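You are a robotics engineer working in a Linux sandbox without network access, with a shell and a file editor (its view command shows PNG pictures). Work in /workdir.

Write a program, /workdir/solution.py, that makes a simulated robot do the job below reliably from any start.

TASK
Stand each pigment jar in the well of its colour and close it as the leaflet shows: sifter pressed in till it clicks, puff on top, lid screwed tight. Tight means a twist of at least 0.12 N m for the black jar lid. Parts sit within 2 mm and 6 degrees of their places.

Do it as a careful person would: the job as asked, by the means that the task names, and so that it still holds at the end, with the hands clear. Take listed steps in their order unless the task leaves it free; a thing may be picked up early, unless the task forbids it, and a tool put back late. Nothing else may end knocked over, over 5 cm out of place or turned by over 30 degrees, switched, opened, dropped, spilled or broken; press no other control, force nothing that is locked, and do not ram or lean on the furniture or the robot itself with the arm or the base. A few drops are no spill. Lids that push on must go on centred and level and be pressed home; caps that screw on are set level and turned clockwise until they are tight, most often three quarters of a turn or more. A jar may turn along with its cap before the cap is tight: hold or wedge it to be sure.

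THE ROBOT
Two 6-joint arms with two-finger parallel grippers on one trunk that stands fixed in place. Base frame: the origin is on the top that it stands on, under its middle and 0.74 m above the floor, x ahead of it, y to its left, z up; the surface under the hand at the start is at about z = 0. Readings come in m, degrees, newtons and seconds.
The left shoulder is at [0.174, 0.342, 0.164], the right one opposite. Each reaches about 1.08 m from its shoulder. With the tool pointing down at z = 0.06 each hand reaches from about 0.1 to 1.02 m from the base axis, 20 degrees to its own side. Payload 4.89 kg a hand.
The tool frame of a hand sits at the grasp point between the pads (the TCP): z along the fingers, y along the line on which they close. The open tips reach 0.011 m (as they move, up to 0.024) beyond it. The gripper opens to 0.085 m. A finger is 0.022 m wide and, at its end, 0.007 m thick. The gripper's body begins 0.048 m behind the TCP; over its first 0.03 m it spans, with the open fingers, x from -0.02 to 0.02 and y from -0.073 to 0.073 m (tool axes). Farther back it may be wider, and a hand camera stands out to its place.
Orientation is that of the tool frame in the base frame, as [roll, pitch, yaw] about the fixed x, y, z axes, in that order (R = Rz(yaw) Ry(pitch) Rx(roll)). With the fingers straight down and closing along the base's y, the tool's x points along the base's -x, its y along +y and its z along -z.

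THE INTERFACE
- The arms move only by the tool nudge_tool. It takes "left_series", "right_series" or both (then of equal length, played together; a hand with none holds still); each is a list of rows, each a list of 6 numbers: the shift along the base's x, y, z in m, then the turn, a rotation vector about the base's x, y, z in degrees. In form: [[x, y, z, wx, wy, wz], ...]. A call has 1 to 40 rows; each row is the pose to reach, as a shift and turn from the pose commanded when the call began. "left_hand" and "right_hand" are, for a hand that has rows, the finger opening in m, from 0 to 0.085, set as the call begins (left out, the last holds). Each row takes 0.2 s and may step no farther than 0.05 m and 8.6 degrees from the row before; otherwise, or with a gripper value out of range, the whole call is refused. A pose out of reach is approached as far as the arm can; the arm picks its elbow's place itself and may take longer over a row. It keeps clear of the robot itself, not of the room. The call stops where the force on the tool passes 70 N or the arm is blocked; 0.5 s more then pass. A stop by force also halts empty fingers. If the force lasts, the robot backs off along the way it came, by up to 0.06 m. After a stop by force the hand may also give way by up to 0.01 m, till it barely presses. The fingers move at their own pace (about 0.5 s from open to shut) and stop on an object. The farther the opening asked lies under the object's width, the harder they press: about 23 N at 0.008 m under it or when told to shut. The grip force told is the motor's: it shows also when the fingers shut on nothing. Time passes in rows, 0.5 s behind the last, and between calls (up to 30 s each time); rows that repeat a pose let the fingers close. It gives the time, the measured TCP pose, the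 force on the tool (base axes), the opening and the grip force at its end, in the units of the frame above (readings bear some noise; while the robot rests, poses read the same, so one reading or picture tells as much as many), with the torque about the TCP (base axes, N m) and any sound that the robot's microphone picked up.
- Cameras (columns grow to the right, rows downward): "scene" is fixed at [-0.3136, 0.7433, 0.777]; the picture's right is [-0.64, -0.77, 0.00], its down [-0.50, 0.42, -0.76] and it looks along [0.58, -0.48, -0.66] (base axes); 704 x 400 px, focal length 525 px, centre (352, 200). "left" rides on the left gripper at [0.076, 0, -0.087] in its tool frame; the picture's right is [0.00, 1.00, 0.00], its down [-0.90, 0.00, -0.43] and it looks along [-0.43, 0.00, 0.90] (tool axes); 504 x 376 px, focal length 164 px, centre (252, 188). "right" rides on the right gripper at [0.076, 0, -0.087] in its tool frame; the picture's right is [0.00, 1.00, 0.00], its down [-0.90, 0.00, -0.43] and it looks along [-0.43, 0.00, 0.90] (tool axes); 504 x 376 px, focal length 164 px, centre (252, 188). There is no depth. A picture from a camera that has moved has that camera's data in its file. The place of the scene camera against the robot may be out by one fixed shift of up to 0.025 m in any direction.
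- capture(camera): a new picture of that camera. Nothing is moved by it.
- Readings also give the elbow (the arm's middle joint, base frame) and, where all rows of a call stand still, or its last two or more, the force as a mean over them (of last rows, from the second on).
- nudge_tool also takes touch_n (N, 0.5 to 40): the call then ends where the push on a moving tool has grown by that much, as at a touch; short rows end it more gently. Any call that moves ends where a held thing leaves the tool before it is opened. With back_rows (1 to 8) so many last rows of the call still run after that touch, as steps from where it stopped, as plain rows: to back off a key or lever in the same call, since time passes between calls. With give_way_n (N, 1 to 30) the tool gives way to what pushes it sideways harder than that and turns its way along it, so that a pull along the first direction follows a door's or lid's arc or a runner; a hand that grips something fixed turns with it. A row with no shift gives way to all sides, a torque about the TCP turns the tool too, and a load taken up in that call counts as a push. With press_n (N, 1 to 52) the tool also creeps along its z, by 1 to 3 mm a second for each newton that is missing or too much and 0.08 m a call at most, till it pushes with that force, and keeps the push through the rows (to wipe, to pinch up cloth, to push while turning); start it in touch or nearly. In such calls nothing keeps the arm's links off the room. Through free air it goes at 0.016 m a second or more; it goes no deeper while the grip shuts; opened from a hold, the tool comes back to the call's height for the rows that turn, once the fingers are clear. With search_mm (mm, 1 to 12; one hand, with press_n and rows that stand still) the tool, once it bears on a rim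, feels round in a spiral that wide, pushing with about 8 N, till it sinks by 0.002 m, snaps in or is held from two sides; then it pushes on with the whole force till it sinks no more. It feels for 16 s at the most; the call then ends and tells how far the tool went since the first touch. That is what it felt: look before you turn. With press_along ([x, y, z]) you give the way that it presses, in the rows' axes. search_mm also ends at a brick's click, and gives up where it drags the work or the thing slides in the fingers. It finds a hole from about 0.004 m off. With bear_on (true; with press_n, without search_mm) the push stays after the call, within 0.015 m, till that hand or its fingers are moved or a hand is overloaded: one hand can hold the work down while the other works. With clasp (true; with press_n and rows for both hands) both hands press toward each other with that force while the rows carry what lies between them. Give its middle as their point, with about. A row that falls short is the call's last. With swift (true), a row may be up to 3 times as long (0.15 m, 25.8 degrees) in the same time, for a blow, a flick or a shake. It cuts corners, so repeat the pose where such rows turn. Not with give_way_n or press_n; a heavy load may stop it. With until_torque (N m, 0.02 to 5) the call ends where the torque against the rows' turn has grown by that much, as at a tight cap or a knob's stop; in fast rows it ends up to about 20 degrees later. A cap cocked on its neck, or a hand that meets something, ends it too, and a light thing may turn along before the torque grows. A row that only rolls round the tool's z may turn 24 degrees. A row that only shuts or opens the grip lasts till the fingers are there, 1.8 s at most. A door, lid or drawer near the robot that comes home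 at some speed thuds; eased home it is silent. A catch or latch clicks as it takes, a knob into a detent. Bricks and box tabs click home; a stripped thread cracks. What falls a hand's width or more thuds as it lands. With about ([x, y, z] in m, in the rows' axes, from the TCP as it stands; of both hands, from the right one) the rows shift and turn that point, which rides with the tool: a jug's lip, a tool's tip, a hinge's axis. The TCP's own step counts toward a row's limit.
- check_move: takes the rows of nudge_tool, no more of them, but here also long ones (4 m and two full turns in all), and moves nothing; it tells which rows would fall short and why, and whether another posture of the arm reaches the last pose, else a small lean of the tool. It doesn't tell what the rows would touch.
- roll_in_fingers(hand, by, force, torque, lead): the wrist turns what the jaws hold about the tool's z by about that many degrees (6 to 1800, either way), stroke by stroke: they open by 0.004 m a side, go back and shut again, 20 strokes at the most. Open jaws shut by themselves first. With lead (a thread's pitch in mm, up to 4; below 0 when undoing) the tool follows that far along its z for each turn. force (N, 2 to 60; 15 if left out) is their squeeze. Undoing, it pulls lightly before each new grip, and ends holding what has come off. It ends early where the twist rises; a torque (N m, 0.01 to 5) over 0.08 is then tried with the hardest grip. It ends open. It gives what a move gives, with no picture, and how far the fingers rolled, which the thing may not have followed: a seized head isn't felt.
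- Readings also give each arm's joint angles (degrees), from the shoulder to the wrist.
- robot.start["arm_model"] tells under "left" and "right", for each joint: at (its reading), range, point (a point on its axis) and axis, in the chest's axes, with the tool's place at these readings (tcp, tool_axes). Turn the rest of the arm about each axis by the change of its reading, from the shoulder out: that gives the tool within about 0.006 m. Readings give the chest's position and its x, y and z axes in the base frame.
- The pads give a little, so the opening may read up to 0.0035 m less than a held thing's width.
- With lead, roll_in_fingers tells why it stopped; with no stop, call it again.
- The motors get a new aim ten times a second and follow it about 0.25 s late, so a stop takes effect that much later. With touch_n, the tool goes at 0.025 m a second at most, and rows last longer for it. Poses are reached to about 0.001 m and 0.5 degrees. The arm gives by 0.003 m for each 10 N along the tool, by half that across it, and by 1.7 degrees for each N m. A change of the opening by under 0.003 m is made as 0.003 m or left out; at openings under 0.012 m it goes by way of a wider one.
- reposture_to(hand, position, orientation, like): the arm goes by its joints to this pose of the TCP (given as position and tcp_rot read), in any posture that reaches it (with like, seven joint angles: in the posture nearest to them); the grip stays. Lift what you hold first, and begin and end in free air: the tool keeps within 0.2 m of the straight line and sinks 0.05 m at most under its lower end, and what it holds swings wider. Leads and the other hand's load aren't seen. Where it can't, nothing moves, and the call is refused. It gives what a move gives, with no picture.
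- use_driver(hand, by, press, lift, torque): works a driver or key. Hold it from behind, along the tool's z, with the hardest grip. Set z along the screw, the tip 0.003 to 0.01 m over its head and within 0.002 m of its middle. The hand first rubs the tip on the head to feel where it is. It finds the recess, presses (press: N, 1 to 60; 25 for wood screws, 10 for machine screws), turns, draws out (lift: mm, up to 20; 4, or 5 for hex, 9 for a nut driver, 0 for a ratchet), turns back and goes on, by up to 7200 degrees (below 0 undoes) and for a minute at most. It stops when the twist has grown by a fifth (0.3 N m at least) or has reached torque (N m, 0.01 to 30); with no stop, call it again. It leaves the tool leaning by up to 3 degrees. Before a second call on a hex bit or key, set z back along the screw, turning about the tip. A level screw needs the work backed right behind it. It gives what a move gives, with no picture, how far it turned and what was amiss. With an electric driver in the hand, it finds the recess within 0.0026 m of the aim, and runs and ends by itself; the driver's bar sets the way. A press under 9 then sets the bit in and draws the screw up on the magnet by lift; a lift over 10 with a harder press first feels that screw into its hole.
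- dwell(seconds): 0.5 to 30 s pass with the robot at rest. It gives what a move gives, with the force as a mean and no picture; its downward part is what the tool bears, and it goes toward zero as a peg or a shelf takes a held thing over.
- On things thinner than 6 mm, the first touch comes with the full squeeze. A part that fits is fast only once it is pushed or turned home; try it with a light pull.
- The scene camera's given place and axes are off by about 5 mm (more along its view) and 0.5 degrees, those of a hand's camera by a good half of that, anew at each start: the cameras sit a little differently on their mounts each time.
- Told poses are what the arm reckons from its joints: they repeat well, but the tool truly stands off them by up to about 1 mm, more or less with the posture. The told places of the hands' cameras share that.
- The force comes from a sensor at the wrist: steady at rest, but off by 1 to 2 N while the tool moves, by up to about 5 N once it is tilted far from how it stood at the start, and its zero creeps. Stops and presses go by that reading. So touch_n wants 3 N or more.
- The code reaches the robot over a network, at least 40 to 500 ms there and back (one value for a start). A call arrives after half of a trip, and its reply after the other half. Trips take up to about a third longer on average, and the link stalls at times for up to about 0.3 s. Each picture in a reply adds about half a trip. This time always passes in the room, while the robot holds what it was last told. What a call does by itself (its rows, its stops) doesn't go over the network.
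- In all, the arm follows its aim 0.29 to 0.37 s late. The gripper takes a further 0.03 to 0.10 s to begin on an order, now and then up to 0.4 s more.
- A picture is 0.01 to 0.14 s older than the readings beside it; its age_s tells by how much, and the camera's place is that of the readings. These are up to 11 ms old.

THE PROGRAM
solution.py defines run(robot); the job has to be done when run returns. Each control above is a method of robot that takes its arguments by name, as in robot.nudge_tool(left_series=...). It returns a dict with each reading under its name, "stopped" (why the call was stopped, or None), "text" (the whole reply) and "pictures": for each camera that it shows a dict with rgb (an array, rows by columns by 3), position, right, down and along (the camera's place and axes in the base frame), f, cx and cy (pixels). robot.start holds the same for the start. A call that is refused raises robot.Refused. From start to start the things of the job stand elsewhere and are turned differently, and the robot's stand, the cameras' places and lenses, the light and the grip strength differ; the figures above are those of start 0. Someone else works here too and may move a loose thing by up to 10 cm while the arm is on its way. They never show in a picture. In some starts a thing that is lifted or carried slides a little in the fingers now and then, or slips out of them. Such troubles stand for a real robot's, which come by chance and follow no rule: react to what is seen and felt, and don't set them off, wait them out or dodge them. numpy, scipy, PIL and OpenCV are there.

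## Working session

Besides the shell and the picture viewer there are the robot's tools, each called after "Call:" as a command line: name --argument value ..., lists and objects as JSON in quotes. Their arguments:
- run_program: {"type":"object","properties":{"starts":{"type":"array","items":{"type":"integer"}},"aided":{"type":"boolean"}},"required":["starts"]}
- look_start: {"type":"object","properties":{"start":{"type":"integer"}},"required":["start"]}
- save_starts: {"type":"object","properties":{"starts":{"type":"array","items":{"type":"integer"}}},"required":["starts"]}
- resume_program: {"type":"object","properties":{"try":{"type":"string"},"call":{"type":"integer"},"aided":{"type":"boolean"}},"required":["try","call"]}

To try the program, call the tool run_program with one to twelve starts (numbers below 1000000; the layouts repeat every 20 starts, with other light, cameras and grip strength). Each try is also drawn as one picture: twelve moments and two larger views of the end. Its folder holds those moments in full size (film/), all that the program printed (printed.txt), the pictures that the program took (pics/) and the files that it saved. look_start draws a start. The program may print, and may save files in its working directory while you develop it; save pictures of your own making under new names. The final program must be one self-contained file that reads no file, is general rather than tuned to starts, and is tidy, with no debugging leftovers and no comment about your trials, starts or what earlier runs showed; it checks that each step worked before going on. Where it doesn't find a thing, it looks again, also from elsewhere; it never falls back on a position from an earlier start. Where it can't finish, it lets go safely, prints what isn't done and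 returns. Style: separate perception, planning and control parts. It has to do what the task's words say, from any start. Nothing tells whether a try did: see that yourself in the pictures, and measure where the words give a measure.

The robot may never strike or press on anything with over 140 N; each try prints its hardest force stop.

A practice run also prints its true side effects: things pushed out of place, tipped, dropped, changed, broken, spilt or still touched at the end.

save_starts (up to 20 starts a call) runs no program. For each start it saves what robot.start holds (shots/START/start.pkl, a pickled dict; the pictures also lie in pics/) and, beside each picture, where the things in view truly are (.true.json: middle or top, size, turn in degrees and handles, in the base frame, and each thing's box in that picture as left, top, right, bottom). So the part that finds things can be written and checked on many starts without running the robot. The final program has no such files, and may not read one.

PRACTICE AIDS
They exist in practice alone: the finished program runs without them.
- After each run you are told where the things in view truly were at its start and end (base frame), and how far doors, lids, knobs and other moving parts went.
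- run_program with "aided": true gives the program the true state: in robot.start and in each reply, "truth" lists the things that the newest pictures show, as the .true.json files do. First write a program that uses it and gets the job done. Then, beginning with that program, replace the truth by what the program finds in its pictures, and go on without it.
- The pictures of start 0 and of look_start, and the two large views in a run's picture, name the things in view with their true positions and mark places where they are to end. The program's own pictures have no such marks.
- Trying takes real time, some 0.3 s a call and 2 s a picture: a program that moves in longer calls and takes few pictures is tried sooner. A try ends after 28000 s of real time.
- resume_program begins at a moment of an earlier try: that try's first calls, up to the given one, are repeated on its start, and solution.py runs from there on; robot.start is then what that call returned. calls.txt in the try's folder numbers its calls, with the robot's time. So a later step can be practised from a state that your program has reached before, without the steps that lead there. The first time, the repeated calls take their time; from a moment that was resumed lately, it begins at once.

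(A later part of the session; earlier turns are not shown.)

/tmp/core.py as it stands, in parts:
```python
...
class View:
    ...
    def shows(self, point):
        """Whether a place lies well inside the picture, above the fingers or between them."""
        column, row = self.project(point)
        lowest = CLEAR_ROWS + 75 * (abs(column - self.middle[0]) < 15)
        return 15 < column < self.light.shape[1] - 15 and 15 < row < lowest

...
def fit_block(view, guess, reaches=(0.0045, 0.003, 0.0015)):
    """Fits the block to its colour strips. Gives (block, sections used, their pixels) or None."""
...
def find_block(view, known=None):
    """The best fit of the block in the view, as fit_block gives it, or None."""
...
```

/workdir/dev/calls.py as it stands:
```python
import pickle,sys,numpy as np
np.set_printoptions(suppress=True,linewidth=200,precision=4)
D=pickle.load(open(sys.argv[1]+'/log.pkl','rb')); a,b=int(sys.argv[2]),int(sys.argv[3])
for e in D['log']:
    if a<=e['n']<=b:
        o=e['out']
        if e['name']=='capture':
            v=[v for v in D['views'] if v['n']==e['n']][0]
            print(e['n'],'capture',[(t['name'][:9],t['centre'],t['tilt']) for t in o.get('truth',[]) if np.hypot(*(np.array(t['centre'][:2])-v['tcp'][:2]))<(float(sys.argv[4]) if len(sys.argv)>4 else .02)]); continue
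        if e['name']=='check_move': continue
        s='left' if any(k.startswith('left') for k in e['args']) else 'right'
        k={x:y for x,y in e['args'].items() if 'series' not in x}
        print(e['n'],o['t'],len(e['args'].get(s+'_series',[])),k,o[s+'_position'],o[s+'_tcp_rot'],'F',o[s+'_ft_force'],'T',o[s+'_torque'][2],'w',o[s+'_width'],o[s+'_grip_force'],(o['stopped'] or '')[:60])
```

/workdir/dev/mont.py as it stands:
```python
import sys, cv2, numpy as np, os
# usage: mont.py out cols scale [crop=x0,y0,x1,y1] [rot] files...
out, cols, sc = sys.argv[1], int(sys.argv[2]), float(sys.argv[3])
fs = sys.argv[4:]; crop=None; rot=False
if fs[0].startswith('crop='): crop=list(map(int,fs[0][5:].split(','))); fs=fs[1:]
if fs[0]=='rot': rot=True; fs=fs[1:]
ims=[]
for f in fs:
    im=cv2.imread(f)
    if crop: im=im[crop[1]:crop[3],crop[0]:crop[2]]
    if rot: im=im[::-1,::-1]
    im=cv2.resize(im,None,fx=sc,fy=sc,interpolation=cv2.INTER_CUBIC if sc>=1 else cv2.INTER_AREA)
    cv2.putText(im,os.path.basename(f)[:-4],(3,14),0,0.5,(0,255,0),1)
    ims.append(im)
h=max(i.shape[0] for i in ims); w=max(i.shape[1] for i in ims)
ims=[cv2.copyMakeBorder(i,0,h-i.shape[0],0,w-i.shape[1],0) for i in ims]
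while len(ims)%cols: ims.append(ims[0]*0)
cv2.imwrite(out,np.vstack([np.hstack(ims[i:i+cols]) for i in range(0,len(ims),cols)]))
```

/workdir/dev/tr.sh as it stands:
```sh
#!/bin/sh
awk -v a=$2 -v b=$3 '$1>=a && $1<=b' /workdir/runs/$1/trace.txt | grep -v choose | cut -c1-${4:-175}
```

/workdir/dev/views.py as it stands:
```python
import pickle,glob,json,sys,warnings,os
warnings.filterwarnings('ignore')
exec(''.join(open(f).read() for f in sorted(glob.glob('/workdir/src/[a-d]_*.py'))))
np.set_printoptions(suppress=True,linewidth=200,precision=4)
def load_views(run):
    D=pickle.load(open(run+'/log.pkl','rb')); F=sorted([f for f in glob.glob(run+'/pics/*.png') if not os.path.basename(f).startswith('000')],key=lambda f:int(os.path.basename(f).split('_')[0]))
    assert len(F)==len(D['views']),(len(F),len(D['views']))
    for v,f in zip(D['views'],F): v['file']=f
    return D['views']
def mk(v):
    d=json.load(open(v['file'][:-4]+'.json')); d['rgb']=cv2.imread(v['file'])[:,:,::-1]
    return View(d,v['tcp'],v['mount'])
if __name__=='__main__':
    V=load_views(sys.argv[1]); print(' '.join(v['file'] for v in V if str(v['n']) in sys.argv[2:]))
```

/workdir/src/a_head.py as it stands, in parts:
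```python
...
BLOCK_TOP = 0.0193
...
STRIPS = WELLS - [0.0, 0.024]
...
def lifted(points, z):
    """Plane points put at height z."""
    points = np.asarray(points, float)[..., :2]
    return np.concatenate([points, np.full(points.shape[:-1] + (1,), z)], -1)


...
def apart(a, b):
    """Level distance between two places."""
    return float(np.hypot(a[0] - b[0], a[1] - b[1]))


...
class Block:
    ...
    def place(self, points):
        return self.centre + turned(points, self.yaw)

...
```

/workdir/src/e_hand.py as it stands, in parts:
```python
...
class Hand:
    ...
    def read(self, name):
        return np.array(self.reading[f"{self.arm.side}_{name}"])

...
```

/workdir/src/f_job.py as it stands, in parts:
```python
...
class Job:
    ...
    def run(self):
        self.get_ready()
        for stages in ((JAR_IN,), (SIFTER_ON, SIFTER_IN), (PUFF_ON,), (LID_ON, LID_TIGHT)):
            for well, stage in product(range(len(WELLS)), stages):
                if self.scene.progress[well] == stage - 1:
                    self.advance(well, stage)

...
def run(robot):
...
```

View /tmp/m.png

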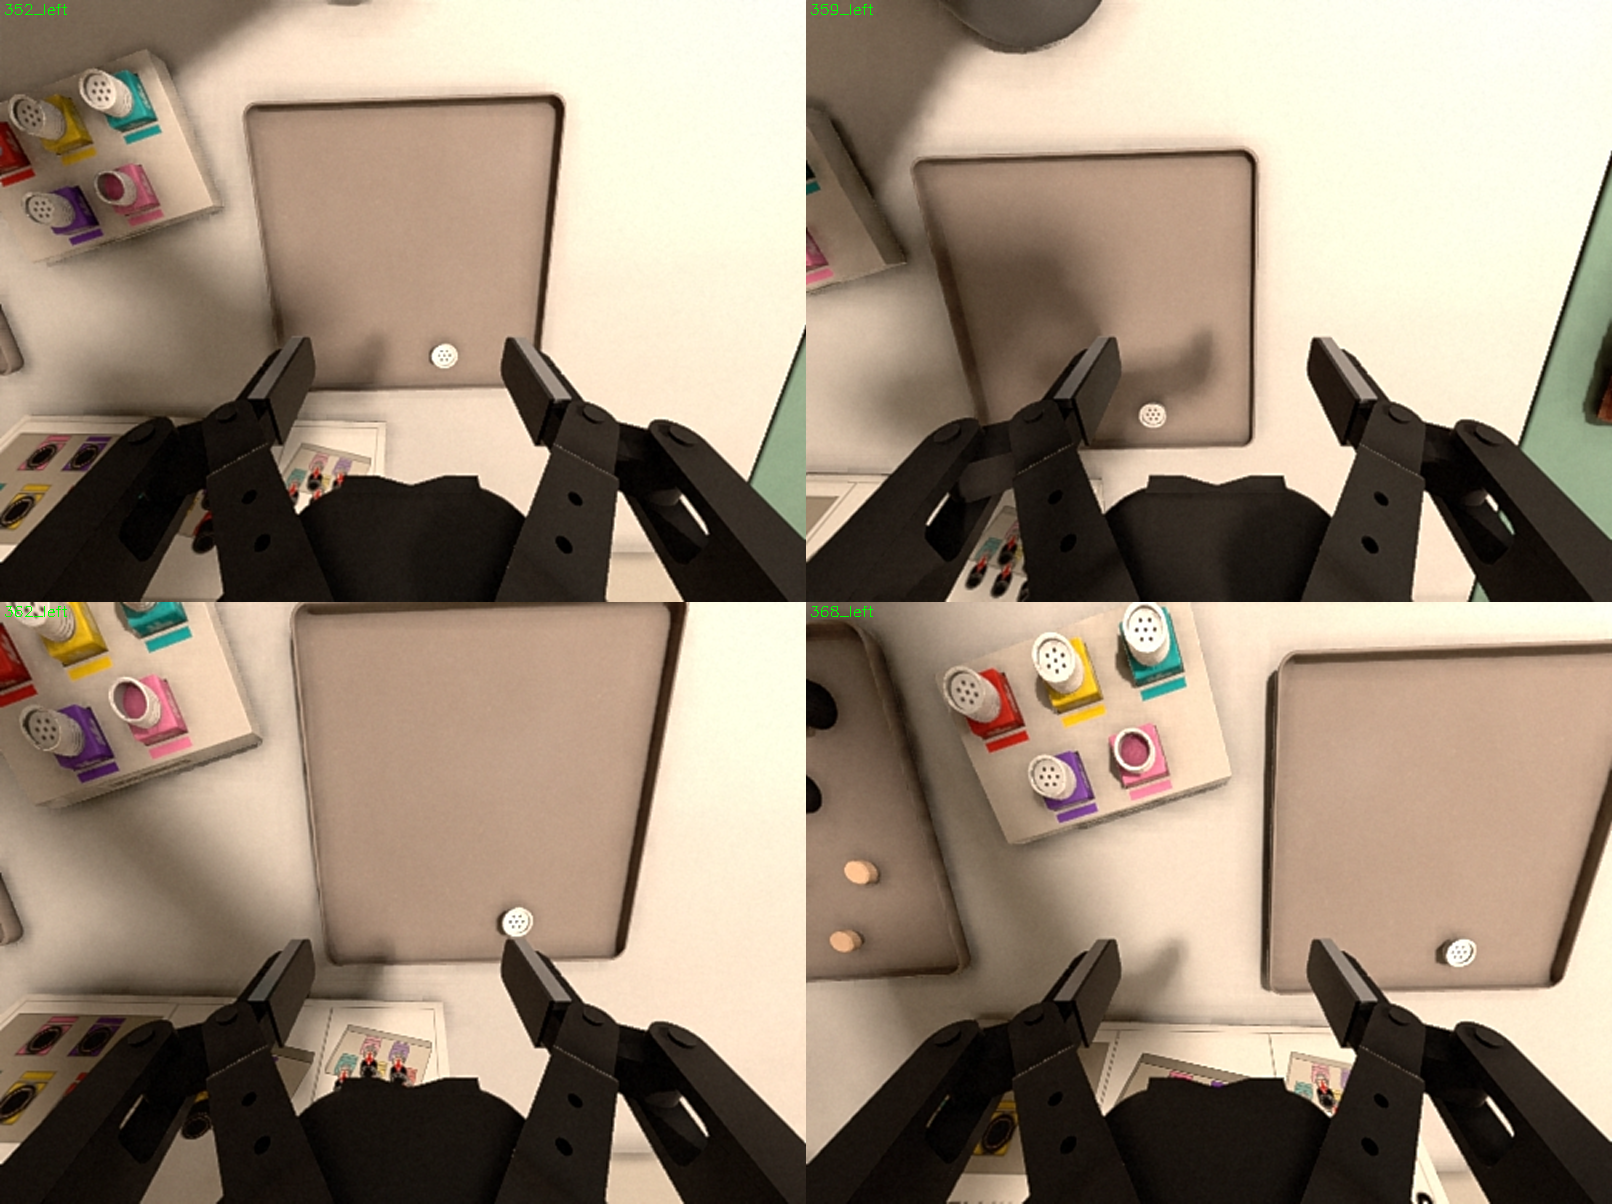

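```bash
cd /workdir && dev/tr.sh 014_start14 225 245; dev/tr.sh 014_start14 372 440; python dev/calls.py runs/014_start14 378 412 0.05 | cut -c1-230
```

```text
 225  368.5 bring sifter 2
 232  378.4 !! SETBACK in approach the sifter was moved
 232  378.4 let_go
 234  382.4 bring sifter 2
 238  385.5 !! SETBACK in approach the sifter was moved
 238  385.5 let_go
 240  389.5 bring sifter 2
 241  389.5 survey Pose(0.3800 0.4600 0.1700 y0 l12)
 373  595.9    recognise view373 1 4 -> [0.1773 0.0644]
 373  595.9 bring puff 2
 375  595.9    CHECK left hand would fall short: row 14 (row 14: the arm would meet the other arm; short by 0.007 m and 0.0 degrees; no clear posture reaches the last pose fro
 379  603.2    approach puff(0.4086 -0.1790 0.0080 y0) Pose(0.4086 -0.1790 0.0351 y315 l0) -> [puff(0.4071 -0.1766 0.0113 y0), Pose(0.4071 -0.1766 0.0384 y315 l0)]
 379  603.2 take puff(0.4071 -0.1766 0.0113 y0) Pose(0.4071 -0.1766 0.0384 y315 l0)
 382  610.0 !! SETBACK in take the fingers did not close on the puff
 382  610.0 let_go
 384  613.8 bring puff 2
 386  613.8    CHECK left hand would fall short: row 4 (row 4: the arm would meet the other arm; short by 0.007 m and 0.0 degrees; no clear posture reaches the last pose from 
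 390  618.7    approach puff(0.4081 -0.1777 0.0080 y0) Pose(0.4081 -0.1777 0.0351 y315 l0) -> [puff(0.4081 -0.1767 0.0105 y0), Pose(0.4081 -0.1767 0.0376 y315 l0)]
 390  618.7 take puff(0.4081 -0.1767 0.0105 y0) Pose(0.4081 -0.1767 0.0376 y315 l0)
 394  626.8    TEXT stopped in row 3 (left hand): the held thing left the tool; the commanded pose is now the measured one
 394  626.8 !! SETBACK in take the part slipped out of the fingers
 394  626.8 let_go
 400  635.0    recognise view400 2 4 -> None
 400  635.0    has_reached 2 4 -> False
 400  635.0 bring puff 2
 402  635.0    CHECK left hand would fall short: row 16, 17, 18 (row 16: the arm would meet the other arm; short by 0.009 m and 0.0 degrees; no clear posture reaches the last 
 406  643.0    approach puff(0.4045 -0.2535 0.0080 y0) Pose(0.4045 -0.2535 0.0351 y300 l0) -> [puff(0.4045 -0.2522 0.0100 y0), Pose(0.4045 -0.2522 0.0371 y300 l0)]
 406  643.0 take puff(0.4045 -0.2522 0.0100 y0) Pose(0.4045 -0.2522 0.0371 y300 l0)
 409  649.9 !! SETBACK in take the fingers did not close on the puff
 409  649.9 let_go
 411  653.8 bring puff 2
 413  653.8    CHECK left hand would fall short: row 4 (row 4: the arm would meet the other arm; short by 0.01 m and 3.0 degrees; no clear posture reaches the last pose from h
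 417  659.4    approach puff(0.4085 -0.1782 0.0080 y0) Pose(0.4085 -0.1782 0.0351 y315 l0) -> [puff(0.4123 -0.1807 -0.0024 y0), Pose(0.4123 -0.1807 0.0247 y315 l0)]
 417  659.4 take puff(0.4123 -0.1807 -0.0024 y0) Pose(0.4123 -0.1807 0.0247 y315 l0)
 420  666.7 !! SETBACK in take the fingers met something beside the puff
 420  666.7 let_go
 422  670.7 bring puff 2
 428  677.4    approach puff(0.4089 -0.1775 0.0080 y0) Pose(0.4089 -0.1775 0.0351 y270 l0) -> [puff(0.4093 -0.1783 0.0080 y0), Pose(0.4093 -0.1783 0.0351 y270 l0)]
 428  677.4 take puff(0.4093 -0.1783 0.0080 y0) Pose(0.4093 -0.1783 0.0351 y270 l0)
 435  690.6    recognise view435 2 3 -> [0.1627 0.1251]
 435  690.6 set_down [0.1627 0.1251 0.039 ] Pose(0.1624 0.1256 0.0661 y315 l0) 0.0435
 438  696.7    set None True -0.0000
378 603.2 5 {} [0.408, -0.1775, 0.0633] [-179.9, 0.2, 134.8] F [-0.2, -0.2, -0.1] T 0.02 w 0.0327 0.1 
379 capture [('sponge pu', [0.41, -0.179, 0.012], 0)]
380 605.3 4 {} [0.4073, -0.1765, 0.0634] [-179.9, 0.2, 134.8] F [-0.3, -0.6, -0.1] T 0.02 w 0.0327 0.1 
381 608.1 10 {'touch_n': 3.5} [0.407, -0.1764, 0.0387] [-179.9, 0.2, 134.8] F [-0.3, -0.2, 0.6] T 0.02 w 0.0327 0.1 
382 610.0 4 {'left_hand': 0.016} [0.407, -0.1764, 0.039] [-179.9, 0.2, 135.3] F [-0.4, -0.5, 1.5] T 0.02 w 0.0158 0.7 
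383 611.7 3 {'left_hand': 0.027800000000000002} [0.407, -0.1764, 0.0389] [-179.9, 0.2, 135.3] F [-0.4, -0.5, 0.5] T 0.03 w 0.0281 0.1 
384 613.8 6 {} [0.4067, -0.1769, 0.1096] [-179.9, 0.2, 135.3] F [-0.3, -0.1, 0.0] T -0.02 w 0.0281 0.1 
387 616.3 4 {'left_hand': 0.032} [0.4083, -0.1778, 0.0985] [179.8, -0.2, 134.9] F [-0.4, -0.3, 0.5] T 0.01 w 0.032 0.0 
388 capture [('sponge pu', [0.41, -0.178, 0.012], 0)]
389 618.7 5 {} [0.4094, -0.1776, 0.0631] [179.8, -0.1, 134.9] F [-0.3, -0.7, 0.5] T 0.03 w 0.032 0.0 
390 capture [('sponge pu', [0.41, -0.178, 0.012], 0)]
391 620.8 4 {} [0.4085, -0.1764, 0.0632] [179.8, -0.1, 134.9] F [-0.3, -0.6, 0.3] T 0.02 w 0.032 0.0 
392 623.7 10 {'touch_n': 3.5} [0.4082, -0.1766, 0.038] [179.8, -0.1, 134.9] F [0.0, -0.4, 0.5] T 0.02 w 0.032 0.2 
393 625.6 4 {'left_hand': 0.016} [0.4082, -0.1766, 0.0381] [179.9, -0.1, 134.9] F [0.1, -0.5, 1.0] T 0.01 w 0.0175 3.6 
394 626.8 6 {} [0.4085, -0.1766, 0.0513] [179.8, -0.1, 134.9] F [-0.4, -0.1, 0.4] T 0.0 w 0.0158 0.0 stopped in row 3 (left hand): the held thing left the tool; 
395 628.5 3 {'left_hand': 0.027800000000000002} [0.4085, -0.1767, 0.0515] [179.8, -0.1, 134.9] F [-0.4, -0.4, 0.3] T -0.01 w 0.0281 0.1 
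396 630.6 6 {} [0.4082, -0.1763, 0.1101] [179.8, -0.1, 134.9] F [-0.1, -0.3, -0.2] T -0.01 w 0.0281 0.1 
399 635.0 15 {'left_hand': 0.06} [0.2167, 0.0713, 0.1038] [179.8, -0.1, 134.9] F [-0.2, -0.1, 0.5] T 0.01 w 0.0601 0.0 
400 capture [('jar block', [0.208, 0.072, 0.01], 0), ('yellow pi', [0.178, 0.064, 0.024], 0), ('sponge pu', [0.178, 0.064, 0.043], 0), ('purple pi', [0.246, 0.049, 0.024], 0), ('pink pigm', [0.231, 0.109, 0.024], 0), ('white sif',
403 640.5 17 {'left_hand': 0.032} [0.4042, -0.2529, 0.099] [179.9, -0.3, 119.9] F [0.1, -0.1, 0.3] T 0.02 w 0.032 0.1 
404 capture [('sponge pu', [0.406, -0.253, 0.012], 0)]
405 643.0 5 {} [0.405, -0.2533, 0.0633] [179.9, -0.3, 119.9] F [-0.5, -0.3, 0.6] T 0.03 w 0.032 0.0 
406 capture [('sponge pu', [0.406, -0.253, 0.012], 0)]
407 645.0 4 {} [0.4049, -0.2521, 0.0633] [179.9, -0.3, 119.9] F [-0.3, -0.6, 0.3] T 0.03 w 0.032 0.1 
408 648.0 10 {'touch_n': 3.5} [0.4051, -0.2522, 0.0373] [-179.8, 0.1, 119.9] F [-0.2, -0.3, 0.4] T 0.03 w 0.032 0.0 
409 649.9 4 {'left_hand': 0.016} [0.4048, -0.252, 0.0384] [-179.8, 0.1, 119.9] F [-0.3, -0.1, 2.9] T 0.02 w 0.0165 1.0 
410 651.5 3 {'left_hand': 0.0285} [0.4049, -0.2522, 0.0372] [-179.8, 0.1, 119.9] F [-0.1, -0.5, 0.4] T 0.02 w 0.0281 0.0 
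411 653.8 7 {} [0.4047, -0.252, 0.1096] [-179.8, 0.1, 119.9] F [-0.2, -0.3, -0.2] T -0.01 w 0.0281 0.2 
```

```bash
cd /workdir && python dev/mont.py /tmp/m.png 4 3.2 crop=192,90,312,230 $(python dev/views.py runs/014_start14 377 379 388 390 404 406 415 417 426 428)
```

```text
(no output)
```

View /tmp/m.png

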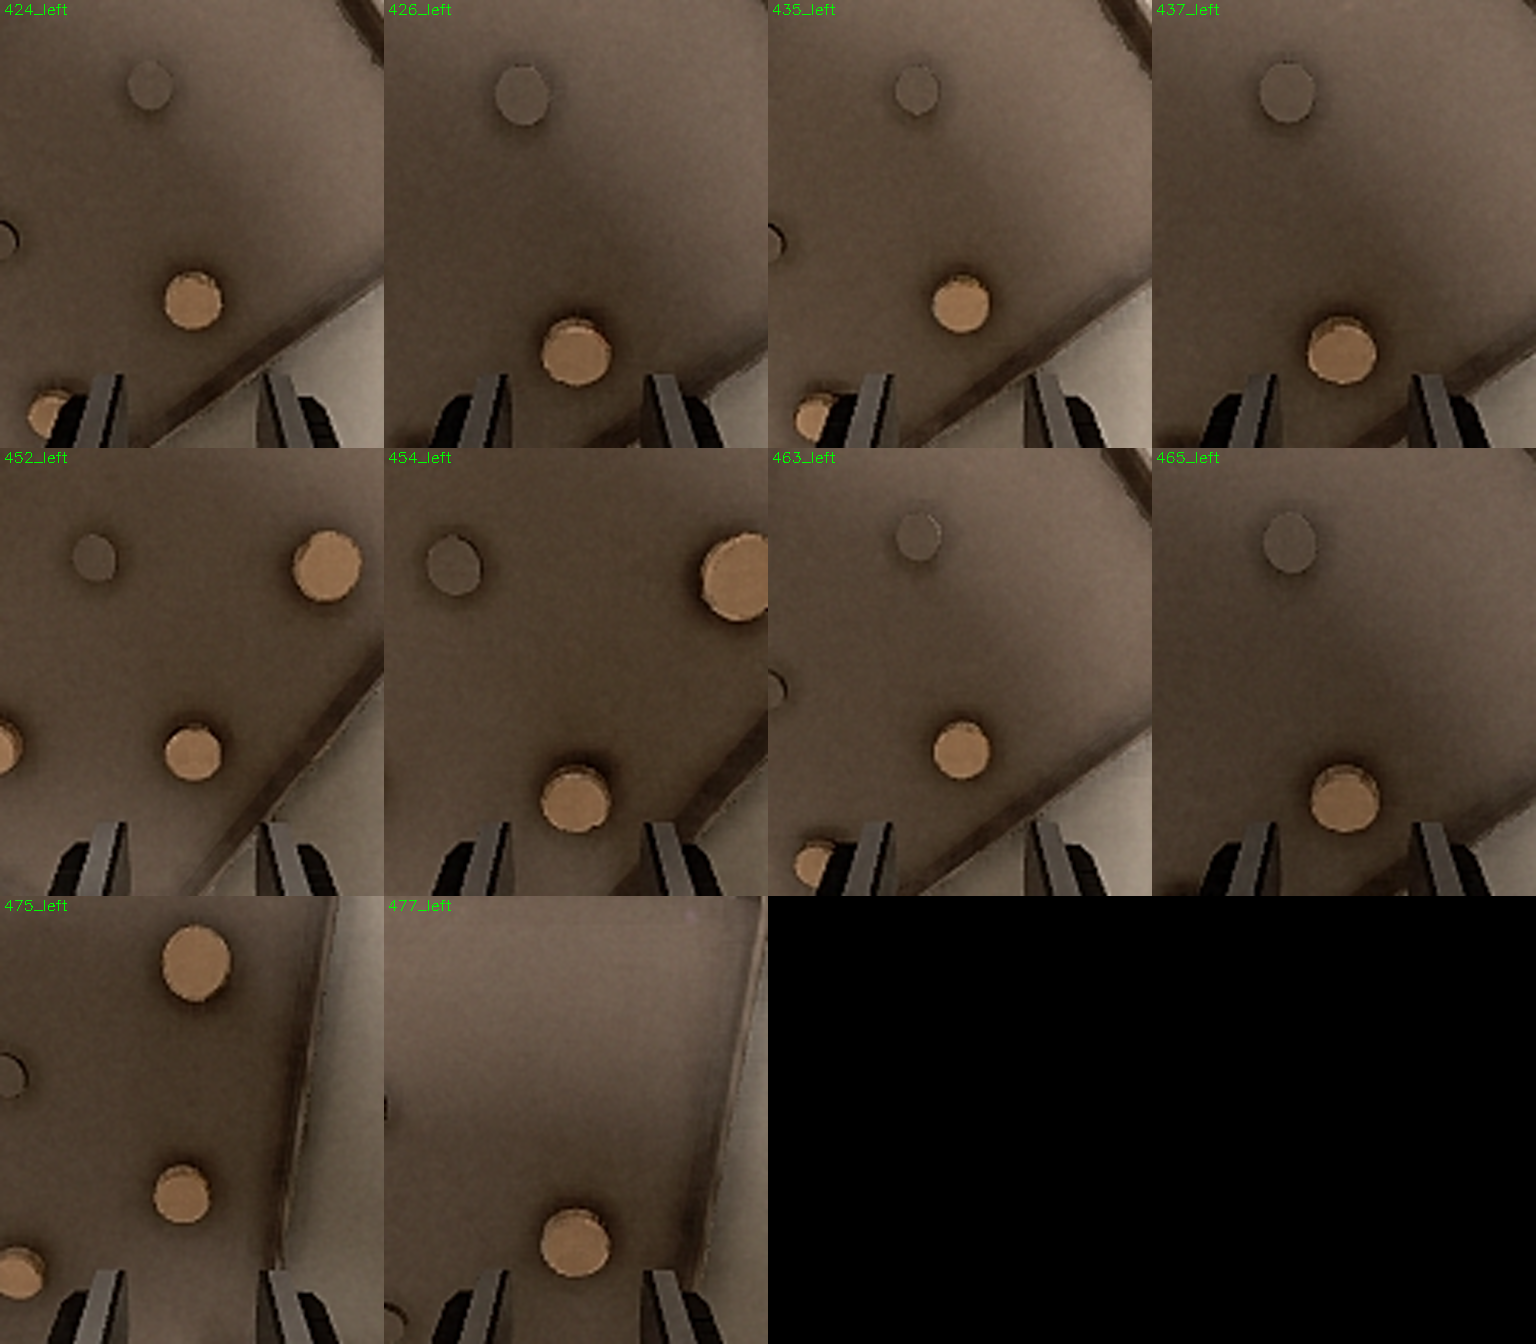

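```bash
cd /workdir && dev/tr.sh 014_start6 484 520; python dev/calls.py runs/014_start6 488 512 0.04 | cut -c1-200; python dev/mont.py /tmp/m.png 4 3.2 crop=192,150,312,290 $(python dev/views.py runs/014_start6 437 440 492 494 496 498 499 500 507 509 511 513 515 517 519)
```

```text
 487  707.6    approach lid(0.3312 -0.1200 0.0040 y0) Pose(0.3312 -0.1200 0.0364 y315 l0) -> [lid(0.3311 -0.1198 0.0040 y0), Pose(0.3311 -0.1198 0.0364 y315 l0)]
 487  707.6 take lid(0.3311 -0.1198 0.0040 y0) Pose(0.3311 -0.1198 0.0364 y315 l0)
 494  718.6    recognise view494 1 4 -> [0.2865 0.1522]
 494  718.6 set_down [0.2865 0.1522 0.0345] Pose(0.2866 0.1521 0.0669 y330 l0) 0.0470
 497  725.7    set None False -0.0042
 497  725.7 !! SETBACK in set_down the lid did not go into its place
 497  725.7 let_go
 497  725.7 put_back
 502  738.6 bring lid 1
 508  743.8    approach lid(0.3311 -0.1198 0.0040 y0) Pose(0.3311 -0.1198 0.0364 y315 l0) -> [lid(0.3309 -0.1199 0.0040 y0), Pose(0.3309 -0.1199 0.0364 y315 l0)]
 508  743.8 take lid(0.3309 -0.1199 0.0040 y0) Pose(0.3309 -0.1199 0.0364 y315 l0)
 515  754.8    recognise view515 1 4 -> [0.2865 0.1517]
 515  754.8 set_down [0.2865 0.1517 0.0345] Pose(0.2865 0.1522 0.0669 y330 l0) 0.0470
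 518  761.4    set [-0.0001 -0.0001  0.    ] True -0.0001
488 709.3 4 {} [0.3316, -0.1196, 0.0633] [179.9, -0.1, 134.7] F [0.2, 0.0, 0.0] T 0.0 w 0.0456 0.1 
489 711.9 10 {'touch_n': 3.5} [0.3312, -0.1197, 0.0364] [179.9, -0.1, 134.7] F [-0.3, 0.0, -0.2] T 0.0 w 0.0456 0.0 
490 713.6 4 {'left_hand': 0.02} [0.3312, -0.1197, 0.0364] [179.9, -0.1, 134.7] F [-0.2, -0.4, -0.3] T 0.01 w 0.0332 35.9 
491 715.5 6 {} [0.331, -0.1194, 0.104] [179.9, -0.1, 134.7] F [0.1, 0.2, -0.5] T -0.03 w 0.0332 35.5 
493 718.6 12 {} [0.3527, 0.1138, 0.1044] [180.0, -0.1, 149.7] F [0.2, -0.4, -0.2] T 0.0 w 0.0332 35.2 
494 capture [('purple pi', [0.347, 0.121, 0.024], 0), ('sponge pu', [0.348, 0.121, 0.043], 0)]
495 721.1 8 {} [0.2862, 0.1527, 0.0843] [180.0, -0.1, 149.7] F [-0.2, 0.3, 0.0] T 0.0 w 0.0332 36.1 
496 capture [('jar block', [0.316, 0.152, 0.01], 0), ('yellow pi', [0.286, 0.152, 0.024], 0), ('sponge pu', [0.286, 0.152, 0.043], 0)]
497 725.7 19 {'touch_n': 3.5} [0.287, 0.1516, 0.0627] [180.0, -0.1, 149.7] F [0.0, 0.3, -0.1] T 0.01 w 0.0332 35.8 
498 727.3 5 {} [0.2861, 0.1521, 0.1041] [180.0, -0.1, 149.7] F [-0.3, -0.3, 0.0] T -0.02 w 0.0332 36.2 
499 731.2 16 {} [0.3308, -0.1196, 0.0563] [-179.8, 0.0, 135.2] F [-0.1, -0.4, 0.0] T 0.0 w 0.0332 36.7 
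500 735.1 16 {'touch_n': 3.5} [0.3309, -0.1199, 0.0346] [-179.8, 0.0, 135.2] F [-0.3, -0.3, 0.3] T -0.01 w 0.0332 35.6 
501 736.6 3 {'left_hand': 0.045200000000000004} [0.3309, -0.1199, 0.0346] [-179.8, 0.0, 135.2] F [-0.2, -0.3, 0.4] T 0.0 w 0.0453 0.1 
502 738.6 7 {} [0.331, -0.12, 0.1101] [-179.8, 0.0, 135.2] F [0.1, 0.6, -0.6] T -0.02 w 0.0453 0.1 
505 741.2 6 {'left_hand': 0.046} [0.3853, -0.1736, 0.1041] [-179.8, 0.0, 135.2] F [0.1, 0.4, -0.1] T -0.01 w 0.0453 0.0 
506 capture []
507 743.8 7 {} [0.3313, -0.12, 0.0629] [-179.8, 0.0, 135.2] F [0.3, -0.4, 0.3] T 0.0 w 0.0453 0.0 
508 capture []
509 745.5 4 {} [0.3314, -0.12, 0.0629] [-179.8, 0.0, 135.2] F [0.3, -0.7, 0.2] T 0.01 w 0.0453 0.1 
510 748.1 10 {'touch_n': 3.5} [0.3309, -0.1197, 0.0361] [-179.8, 0.0, 135.2] F [-0.5, -0.2, 0.3] T 0.0 w 0.0453 0.1 
511 749.8 4 {'left_hand': 0.02} [0.3308, -0.1197, 0.0363] [179.7, 0.0, 135.2] F [-0.5, 0.3, 0.9] T -0.01 w 0.0332 36.1 
512 751.7 6 {} [0.3306, -0.1196, 0.1048] [179.7, 0.0, 135.2] F [-0.8, 0.1, 0.1] T -0.01 w 0.0332 35.8 
```

View /tmp/m.png

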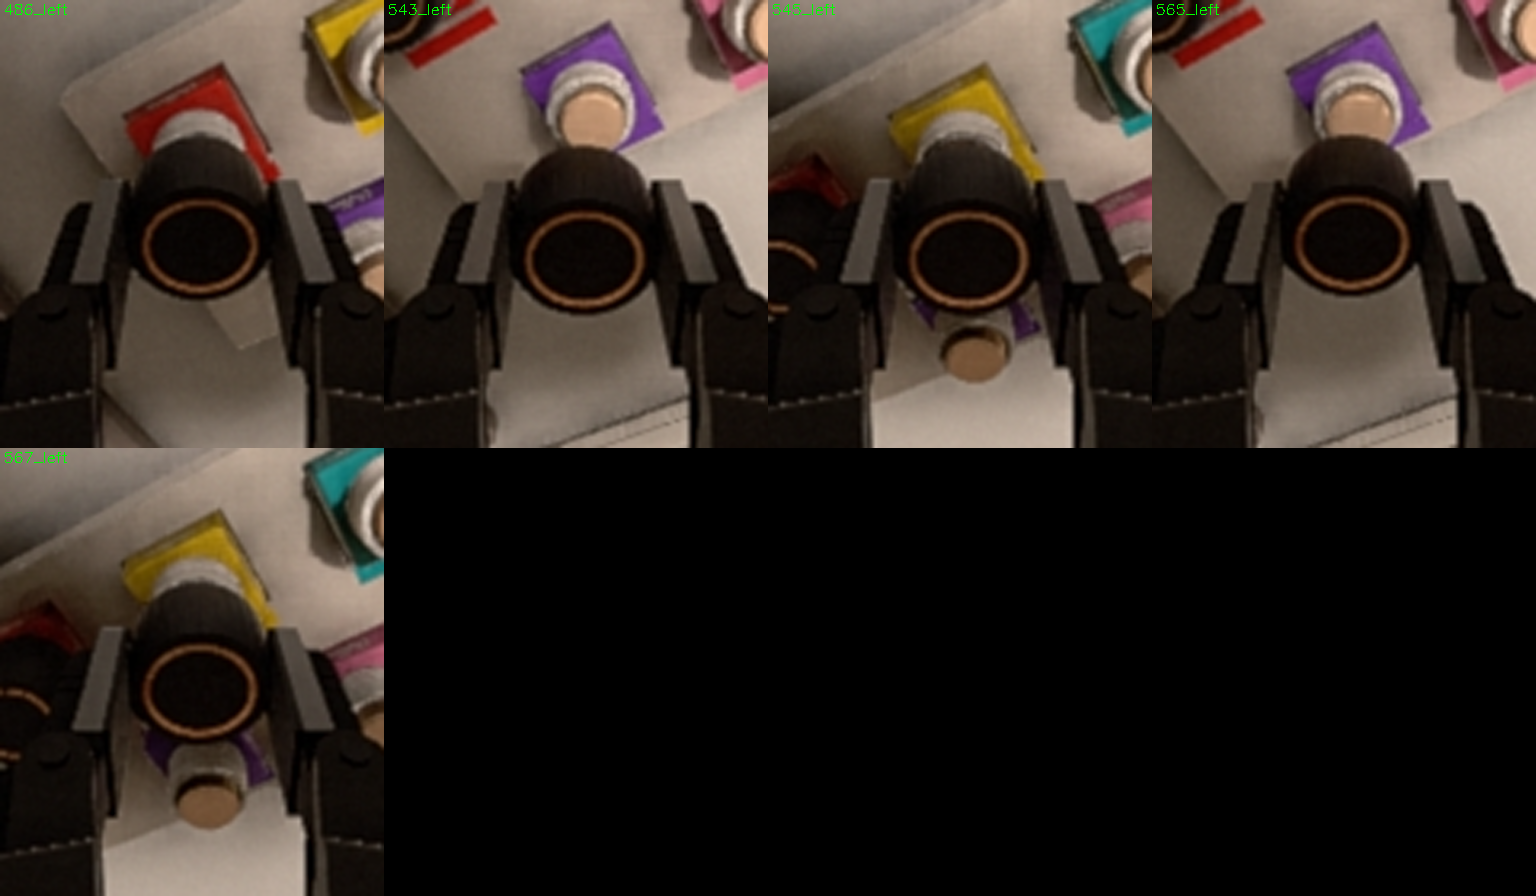

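```bash
cd /workdir && dev/tr.sh 014_start1 66 80; dev/tr.sh 014_start7 66 80; dev/tr.sh 014_start4 160 205; grep -c "recognise view[0-9]* [0-9] 0 -> None" runs/014*/trace.txt; grep "recognise.*None" runs/014*/trace.txt | cut -c1-120
```

```text
  72  134.9    recognise view72 0 0 -> None
  72  134.9 seek_block
  76  139.8 !! SETBACK in bring the well does not look as it should
  76  139.8 let_go
  76  139.8 put_back
  72  147.5    recognise view72 0 0 -> None
  72  147.5 seek_block
  76  154.6 !! SETBACK in bring the well does not look as it should
  76  154.6 let_go
  76  154.6 put_back
 162  244.2    recognise view162 3 1 -> [0.4382 0.1813]
 162  244.2 bring jar 4
 168  250.9    approach pinkjar(0.2508 0.4631 0.0040 y-2) Pose(0.2539 0.4630 0.0364 y-2 l15) -> [pinkjar(0.2506 0.4629 0.0040 y-2), Pose(0.2537 0.4628 0.0364 y-2 l15)]
 168  250.9 take pinkjar(0.2506 0.4629 0.0040 y-2) Pose(0.2537 0.4628 0.0364 y-2 l15)
 175  263.1    recognise view175 4 0 -> None
 175  263.1 seek_block
 197  293.1 !! SETBACK in seek_block the block was not found
 197  293.1 let_go
 197  293.1 put_back
 202  305.1 bring jar 4
runs/014_start1/trace.txt:3
runs/014_start10/trace.txt:0
runs/014_start14/trace.txt:0
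runs/014_start2/trace.txt:0
runs/014_start3/trace.txt:0
runs/014_start4/trace.txt:2
runs/014_start6/trace.txt:0
runs/014_start7/trace.txt:1
runs/014_start1/trace.txt:  72  134.9    recognise view72 0 0 -> None
runs/014_start1/trace.txt: 183  326.4    recognise view183 4 0 -> None
runs/014_start1/trace.txt: 210  373.7    recognise view210 4 0 -> None
runs/014_start14/trace.txt: 400  635.0    recognise view400 2 4 -> None
runs/014_start4/trace.txt: 175  263.1    recognise view175 4 0 -> None
runs/014_start4/trace.txt: 215  321.7    recognise view215 4 0 -> None
runs/014_start7/trace.txt:  72  147.5    recognise view72 0 0 -> None
```

```bash
cd /workdir && python dev/mont.py /tmp/m.png 3 1.25 $(python dev/views.py runs/014_start1 72 75 183) $(python dev/views.py runs/014_start7 72 75) $(python dev/views.py runs/014_start4 175 178 181 184 )
```

```text
(no output)
```

View /tmp/m.png

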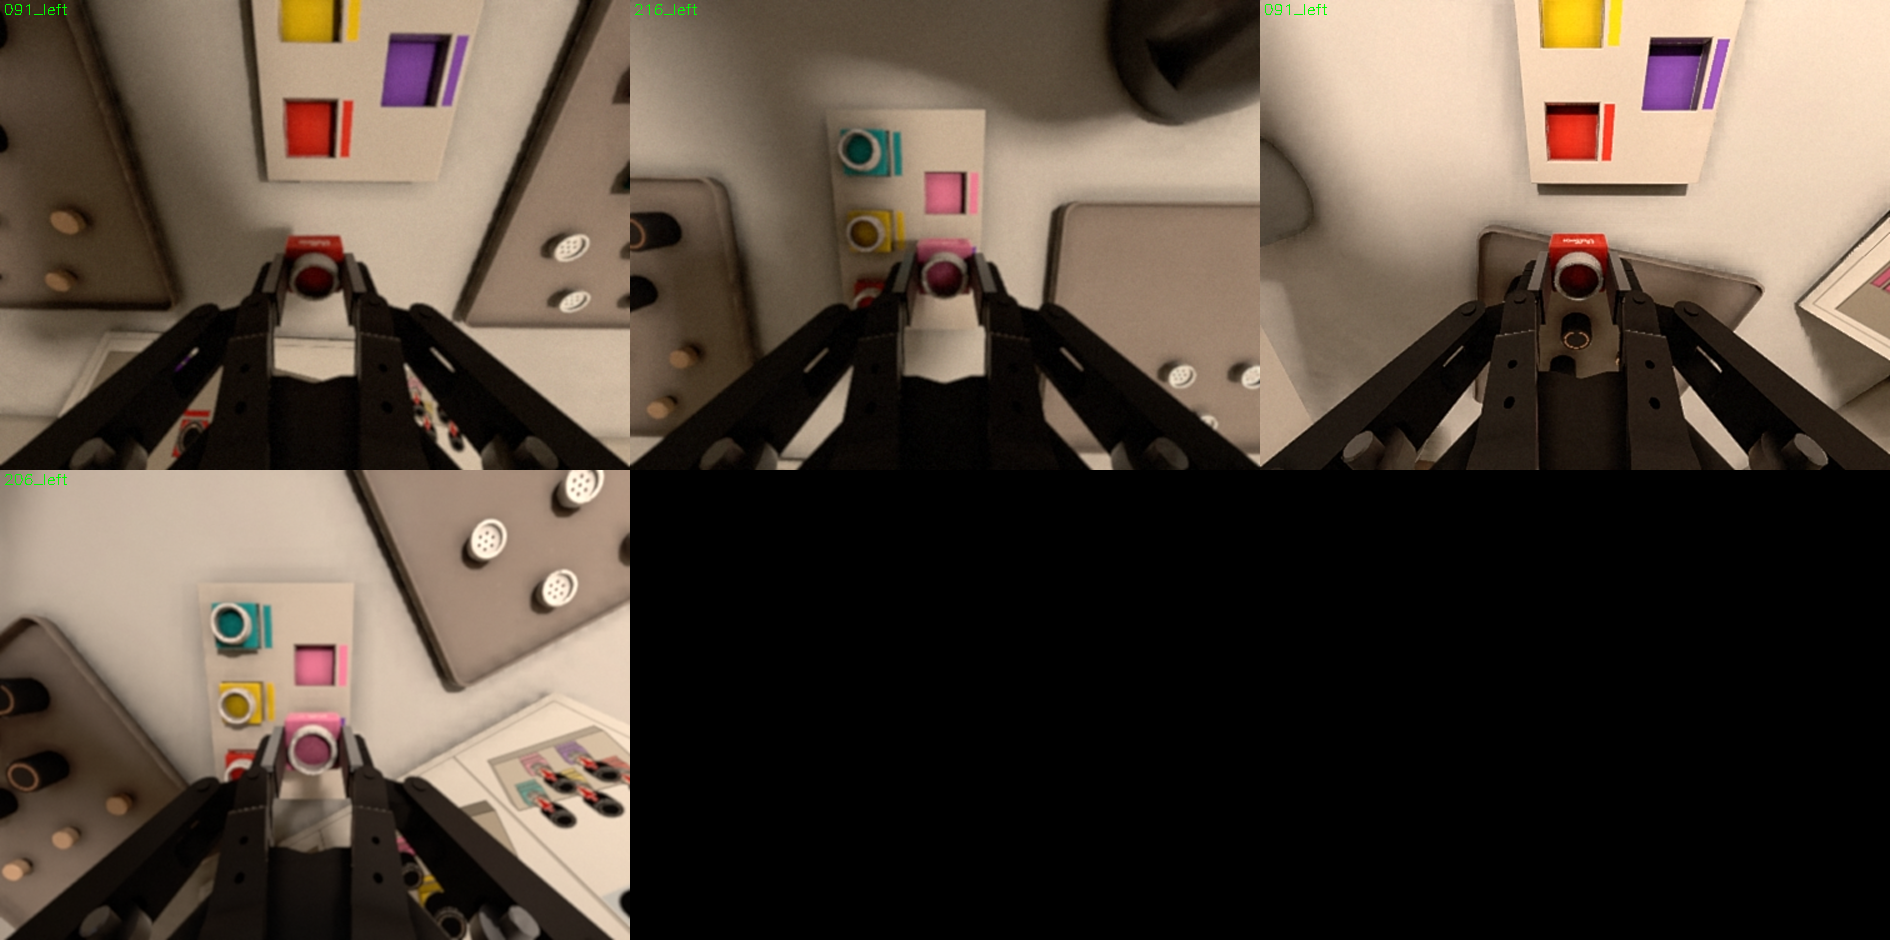

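```bash
cd /workdir && cat > dev/t_block.py <<'EOF'
exec(open('/workdir/dev/views.py').read().split("if __name__")[0])
from multiprocessing import Pool
def truth_block(v,V):
    for w in [v]+[w for w in V if w['n']>v['n']][:30]:
        for t in (w['truth'] or []):
            if t['name'].startswith('jar block'): return t
def one(run):
    V=load_views(run); out=[]
    for v in V:
        t=[t for t in (v['truth'] or []) if t['name'].startswith('jar block')]
        if not t: continue
        view=mk(v); t=t[0]
        out.append((run,v['n'],v['by'],t,view))
    return out
if __name__=='__main__':
    V=load_views('runs/014_start4')
    for v in V:
        if v['n'] in (175,):
            print([ {k:x for k,x in t.items() if k!='box'} for t in v['truth']][:2])
            view=mk(v); b=Block(np.array([0.0,0.0]),0)
EOF
python dev/t_block.py; grep -n "Block\|recognise" runs/014_start4/trace.txt | head -5
```

```text
[{'name': 'jar block', 'centre': [0.395, 0.172, 0.01], 'size': [0.19, 0.124, 0.019], 'yaw': 147.0, 'tilt': 0, 'foot_top_z': [0.0, 0.019]}, {'name': 'red pigment jar', 'centre': [0.431, 0.112, 0.024], 'size': [0.034, 0.034, 0.028], 'yaw': 147.0, 'tilt': 0, 'foot_top_z': [0.01, 0.038]}]
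21:  86  131.9    recognise view86 0 0 -> [0.4304 0.1122]
24:  94  143.5    recognise view94 0 1 -> [0.4309 0.1118]
29: 108  166.4    recognise view108 1 0 -> [0.3784 0.1454]
32: 116  178.1    recognise view116 1 1 -> [0.379  0.1456]
37: 129  196.4    recognise view129 2 0 -> [0.3263 0.179 ]
```

```bash
cd /workdir && cat > dev/t_block.py <<'EOF'
exec(open('/workdir/dev/views.py').read().split("if __name__")[0])
from multiprocessing import Pool
COL=('red','yellow','teal','purple','pink')
def one(run):
    V=load_views(run); out=[]
    for v in V:
        t=[t for t in (v['truth'] or []) if t['name'].startswith('jar block')]
        if not t or not np.any(v['mount']): continue
        view=mk(v); t=t[0]
        b=Block(np.array(t['centre'][:2]),t['yaw'],COL)
        vis=sum(view.shows(p) for p in lifted(b.place(STRIPS),BLOCK_TOP))
        if vis<3: continue
        bs=[Block(b.centre,b.yaw+k,COL) for k in (0,180)]
        fs=[fit_block(view,x) for x in bs]
        f=max([x for x in fs if x],key=lambda x:x[1].sum(),default=None)
        g=find_block(view,None) if vis>=4 else 0
        def err(f): return f and round(1000*apart(f[0].centre,b.centre),1)
        out.append((run[5:],v['n'],v['by'][-1],vis,err(f),err(g)))
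    return out
if __name__=='__main__':
    with Pool(8) as p: R=sum(p.map(one,sorted(glob.glob(sys.argv[1]))),[])
    pickle.dump(R,open('/tmp/tb.pkl','wb'))
    for vis in (3,4,5):
        r=[x for x in R if x[3]==vis]
        print('vis',vis,len(r),'fit none',sum(x[4] is None for x in r),'fit>1.5mm',sum((x[4] or 0)>1.5 for x in r),'find none',sum(x[5] is None for x in r),'find>2mm',sum((x[5] or 0)>2 for x in r))
    print([x for x in R if x[3]>=4 and (x[4] is None or x[5] is None or x[4]>1.5 or x[5]>2)][:40])
EOF
nproc; time python dev/t_block.py 'runs/014_start*'
```

```text
2
vis 3 132 fit none 57 fit>1.5mm 3 find none 0 find>2mm 0
vis 4 168 fit none 19 fit>1.5mm 1 find none 71 find>2mm 1
vis 5 293 fit none 13 fit>1.5mm 11 find none 88 find>2mm 0
[('014_start1', 359, 'inspect', np.int64(5), 0.2, None), ('014_start1', 382, 'set_down', np.int64(5), 0.5, None), ('014_start1', 423, 'inspect', np.int64(5), None, None), ('014_start1', 431, 'inspect', np.int64(5), None, None), ('014_start1', 489, 'set_down', np.int64(5), 0.4, None), ('014_start1', 593, 'set_down', np.int64(4), 0.7, None), ('014_start1', 630, 'inspect', np.int64(4), None, None), ('014_start1', 651, 'inspect', np.int64(5), None, None), ('014_start1', 699, 'set_down', np.int64(4), 0.1, None), ('014_start1', 738, 'inspect', np.int64(5), 0.3, None), ('014_start1', 751, 'inspect', np.int64(5), 0.1, None), ('014_start1', 759, 'inspect', np.int64(5), 0.3, None), ('014_start1', 789, 'inspect', np.int64(5), 0.3, None), ('014_start10', 31, 'survey', np.int64(5), 0.5, None), ('014_start10', 252, 'inspect', np.int64(4), 1.2, None), ('014_start10', 304, 'set_down', np.int64(4), None, None), ('014_start10', 310, 'inspect', np.int64(4), 1.1, None), ('014_start10', 314, 'inspect', np.int64(4), 1.2, None), ('014_start10',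 331, 'inspect', np.int64(4), None, 1.0), ('014_start10', 339, 'inspect', np.int64(4), None, None), ('014_start10', 376, 'set_down', np.int64(5), 1.1, None), ('014_start10', 396, 'inspect', np.int64(5), 1.3, None), ('014_start10', 417, 'inspect', np.int64(4), 1.3, None), ('014_start10', 425, 'inspect', np.int64(4), 1.1, None), ('014_start10', 482, 'inspect', np.int64(4), 0.5, None), ('014_start10', 551, 'set_down', np.int64(5), 0.7, None), ('014_start10', 557, 'inspect', np.int64(4), 0.9, None), ('014_start10', 605, 'inspect', np.int64(5), 0.9, None), ('014_start10', 613, 'inspect', np.int64(5), 0.9, None), ('014_start10', 645, 'inspect', np.int64(4), 0.7, None), ('014_start10', 658, 'inspect', np.int64(4), 1.0, None), ('014_start10', 660, 'set_down', np.int64(5), 1.0, None), ('014_start10', 666, 'inspect', np.int64(4), 1.1, None), ('014_start10', 701, 'inspect', np.int64(5), 0.4, None), ('014_start14', 293, 'inspect', np.int64(4), 0.7, None), ('014_start14', 297, 'inspect', np.int64(4), 0.7, None), ('014_start14', 322, 'inspect', np.int64(5), 0.9, None), ('014_start14', 326, 'inspect', np.int64(5), 1.0, None), ('014_start14', 450, 'survey', np.int64(5), 0.4, None), ('014_start14', 463, 'inspect', np.int64(5), 1.0, None)]
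real	1m0.042s
user	1m42.539s
sys	0m6.055s
```

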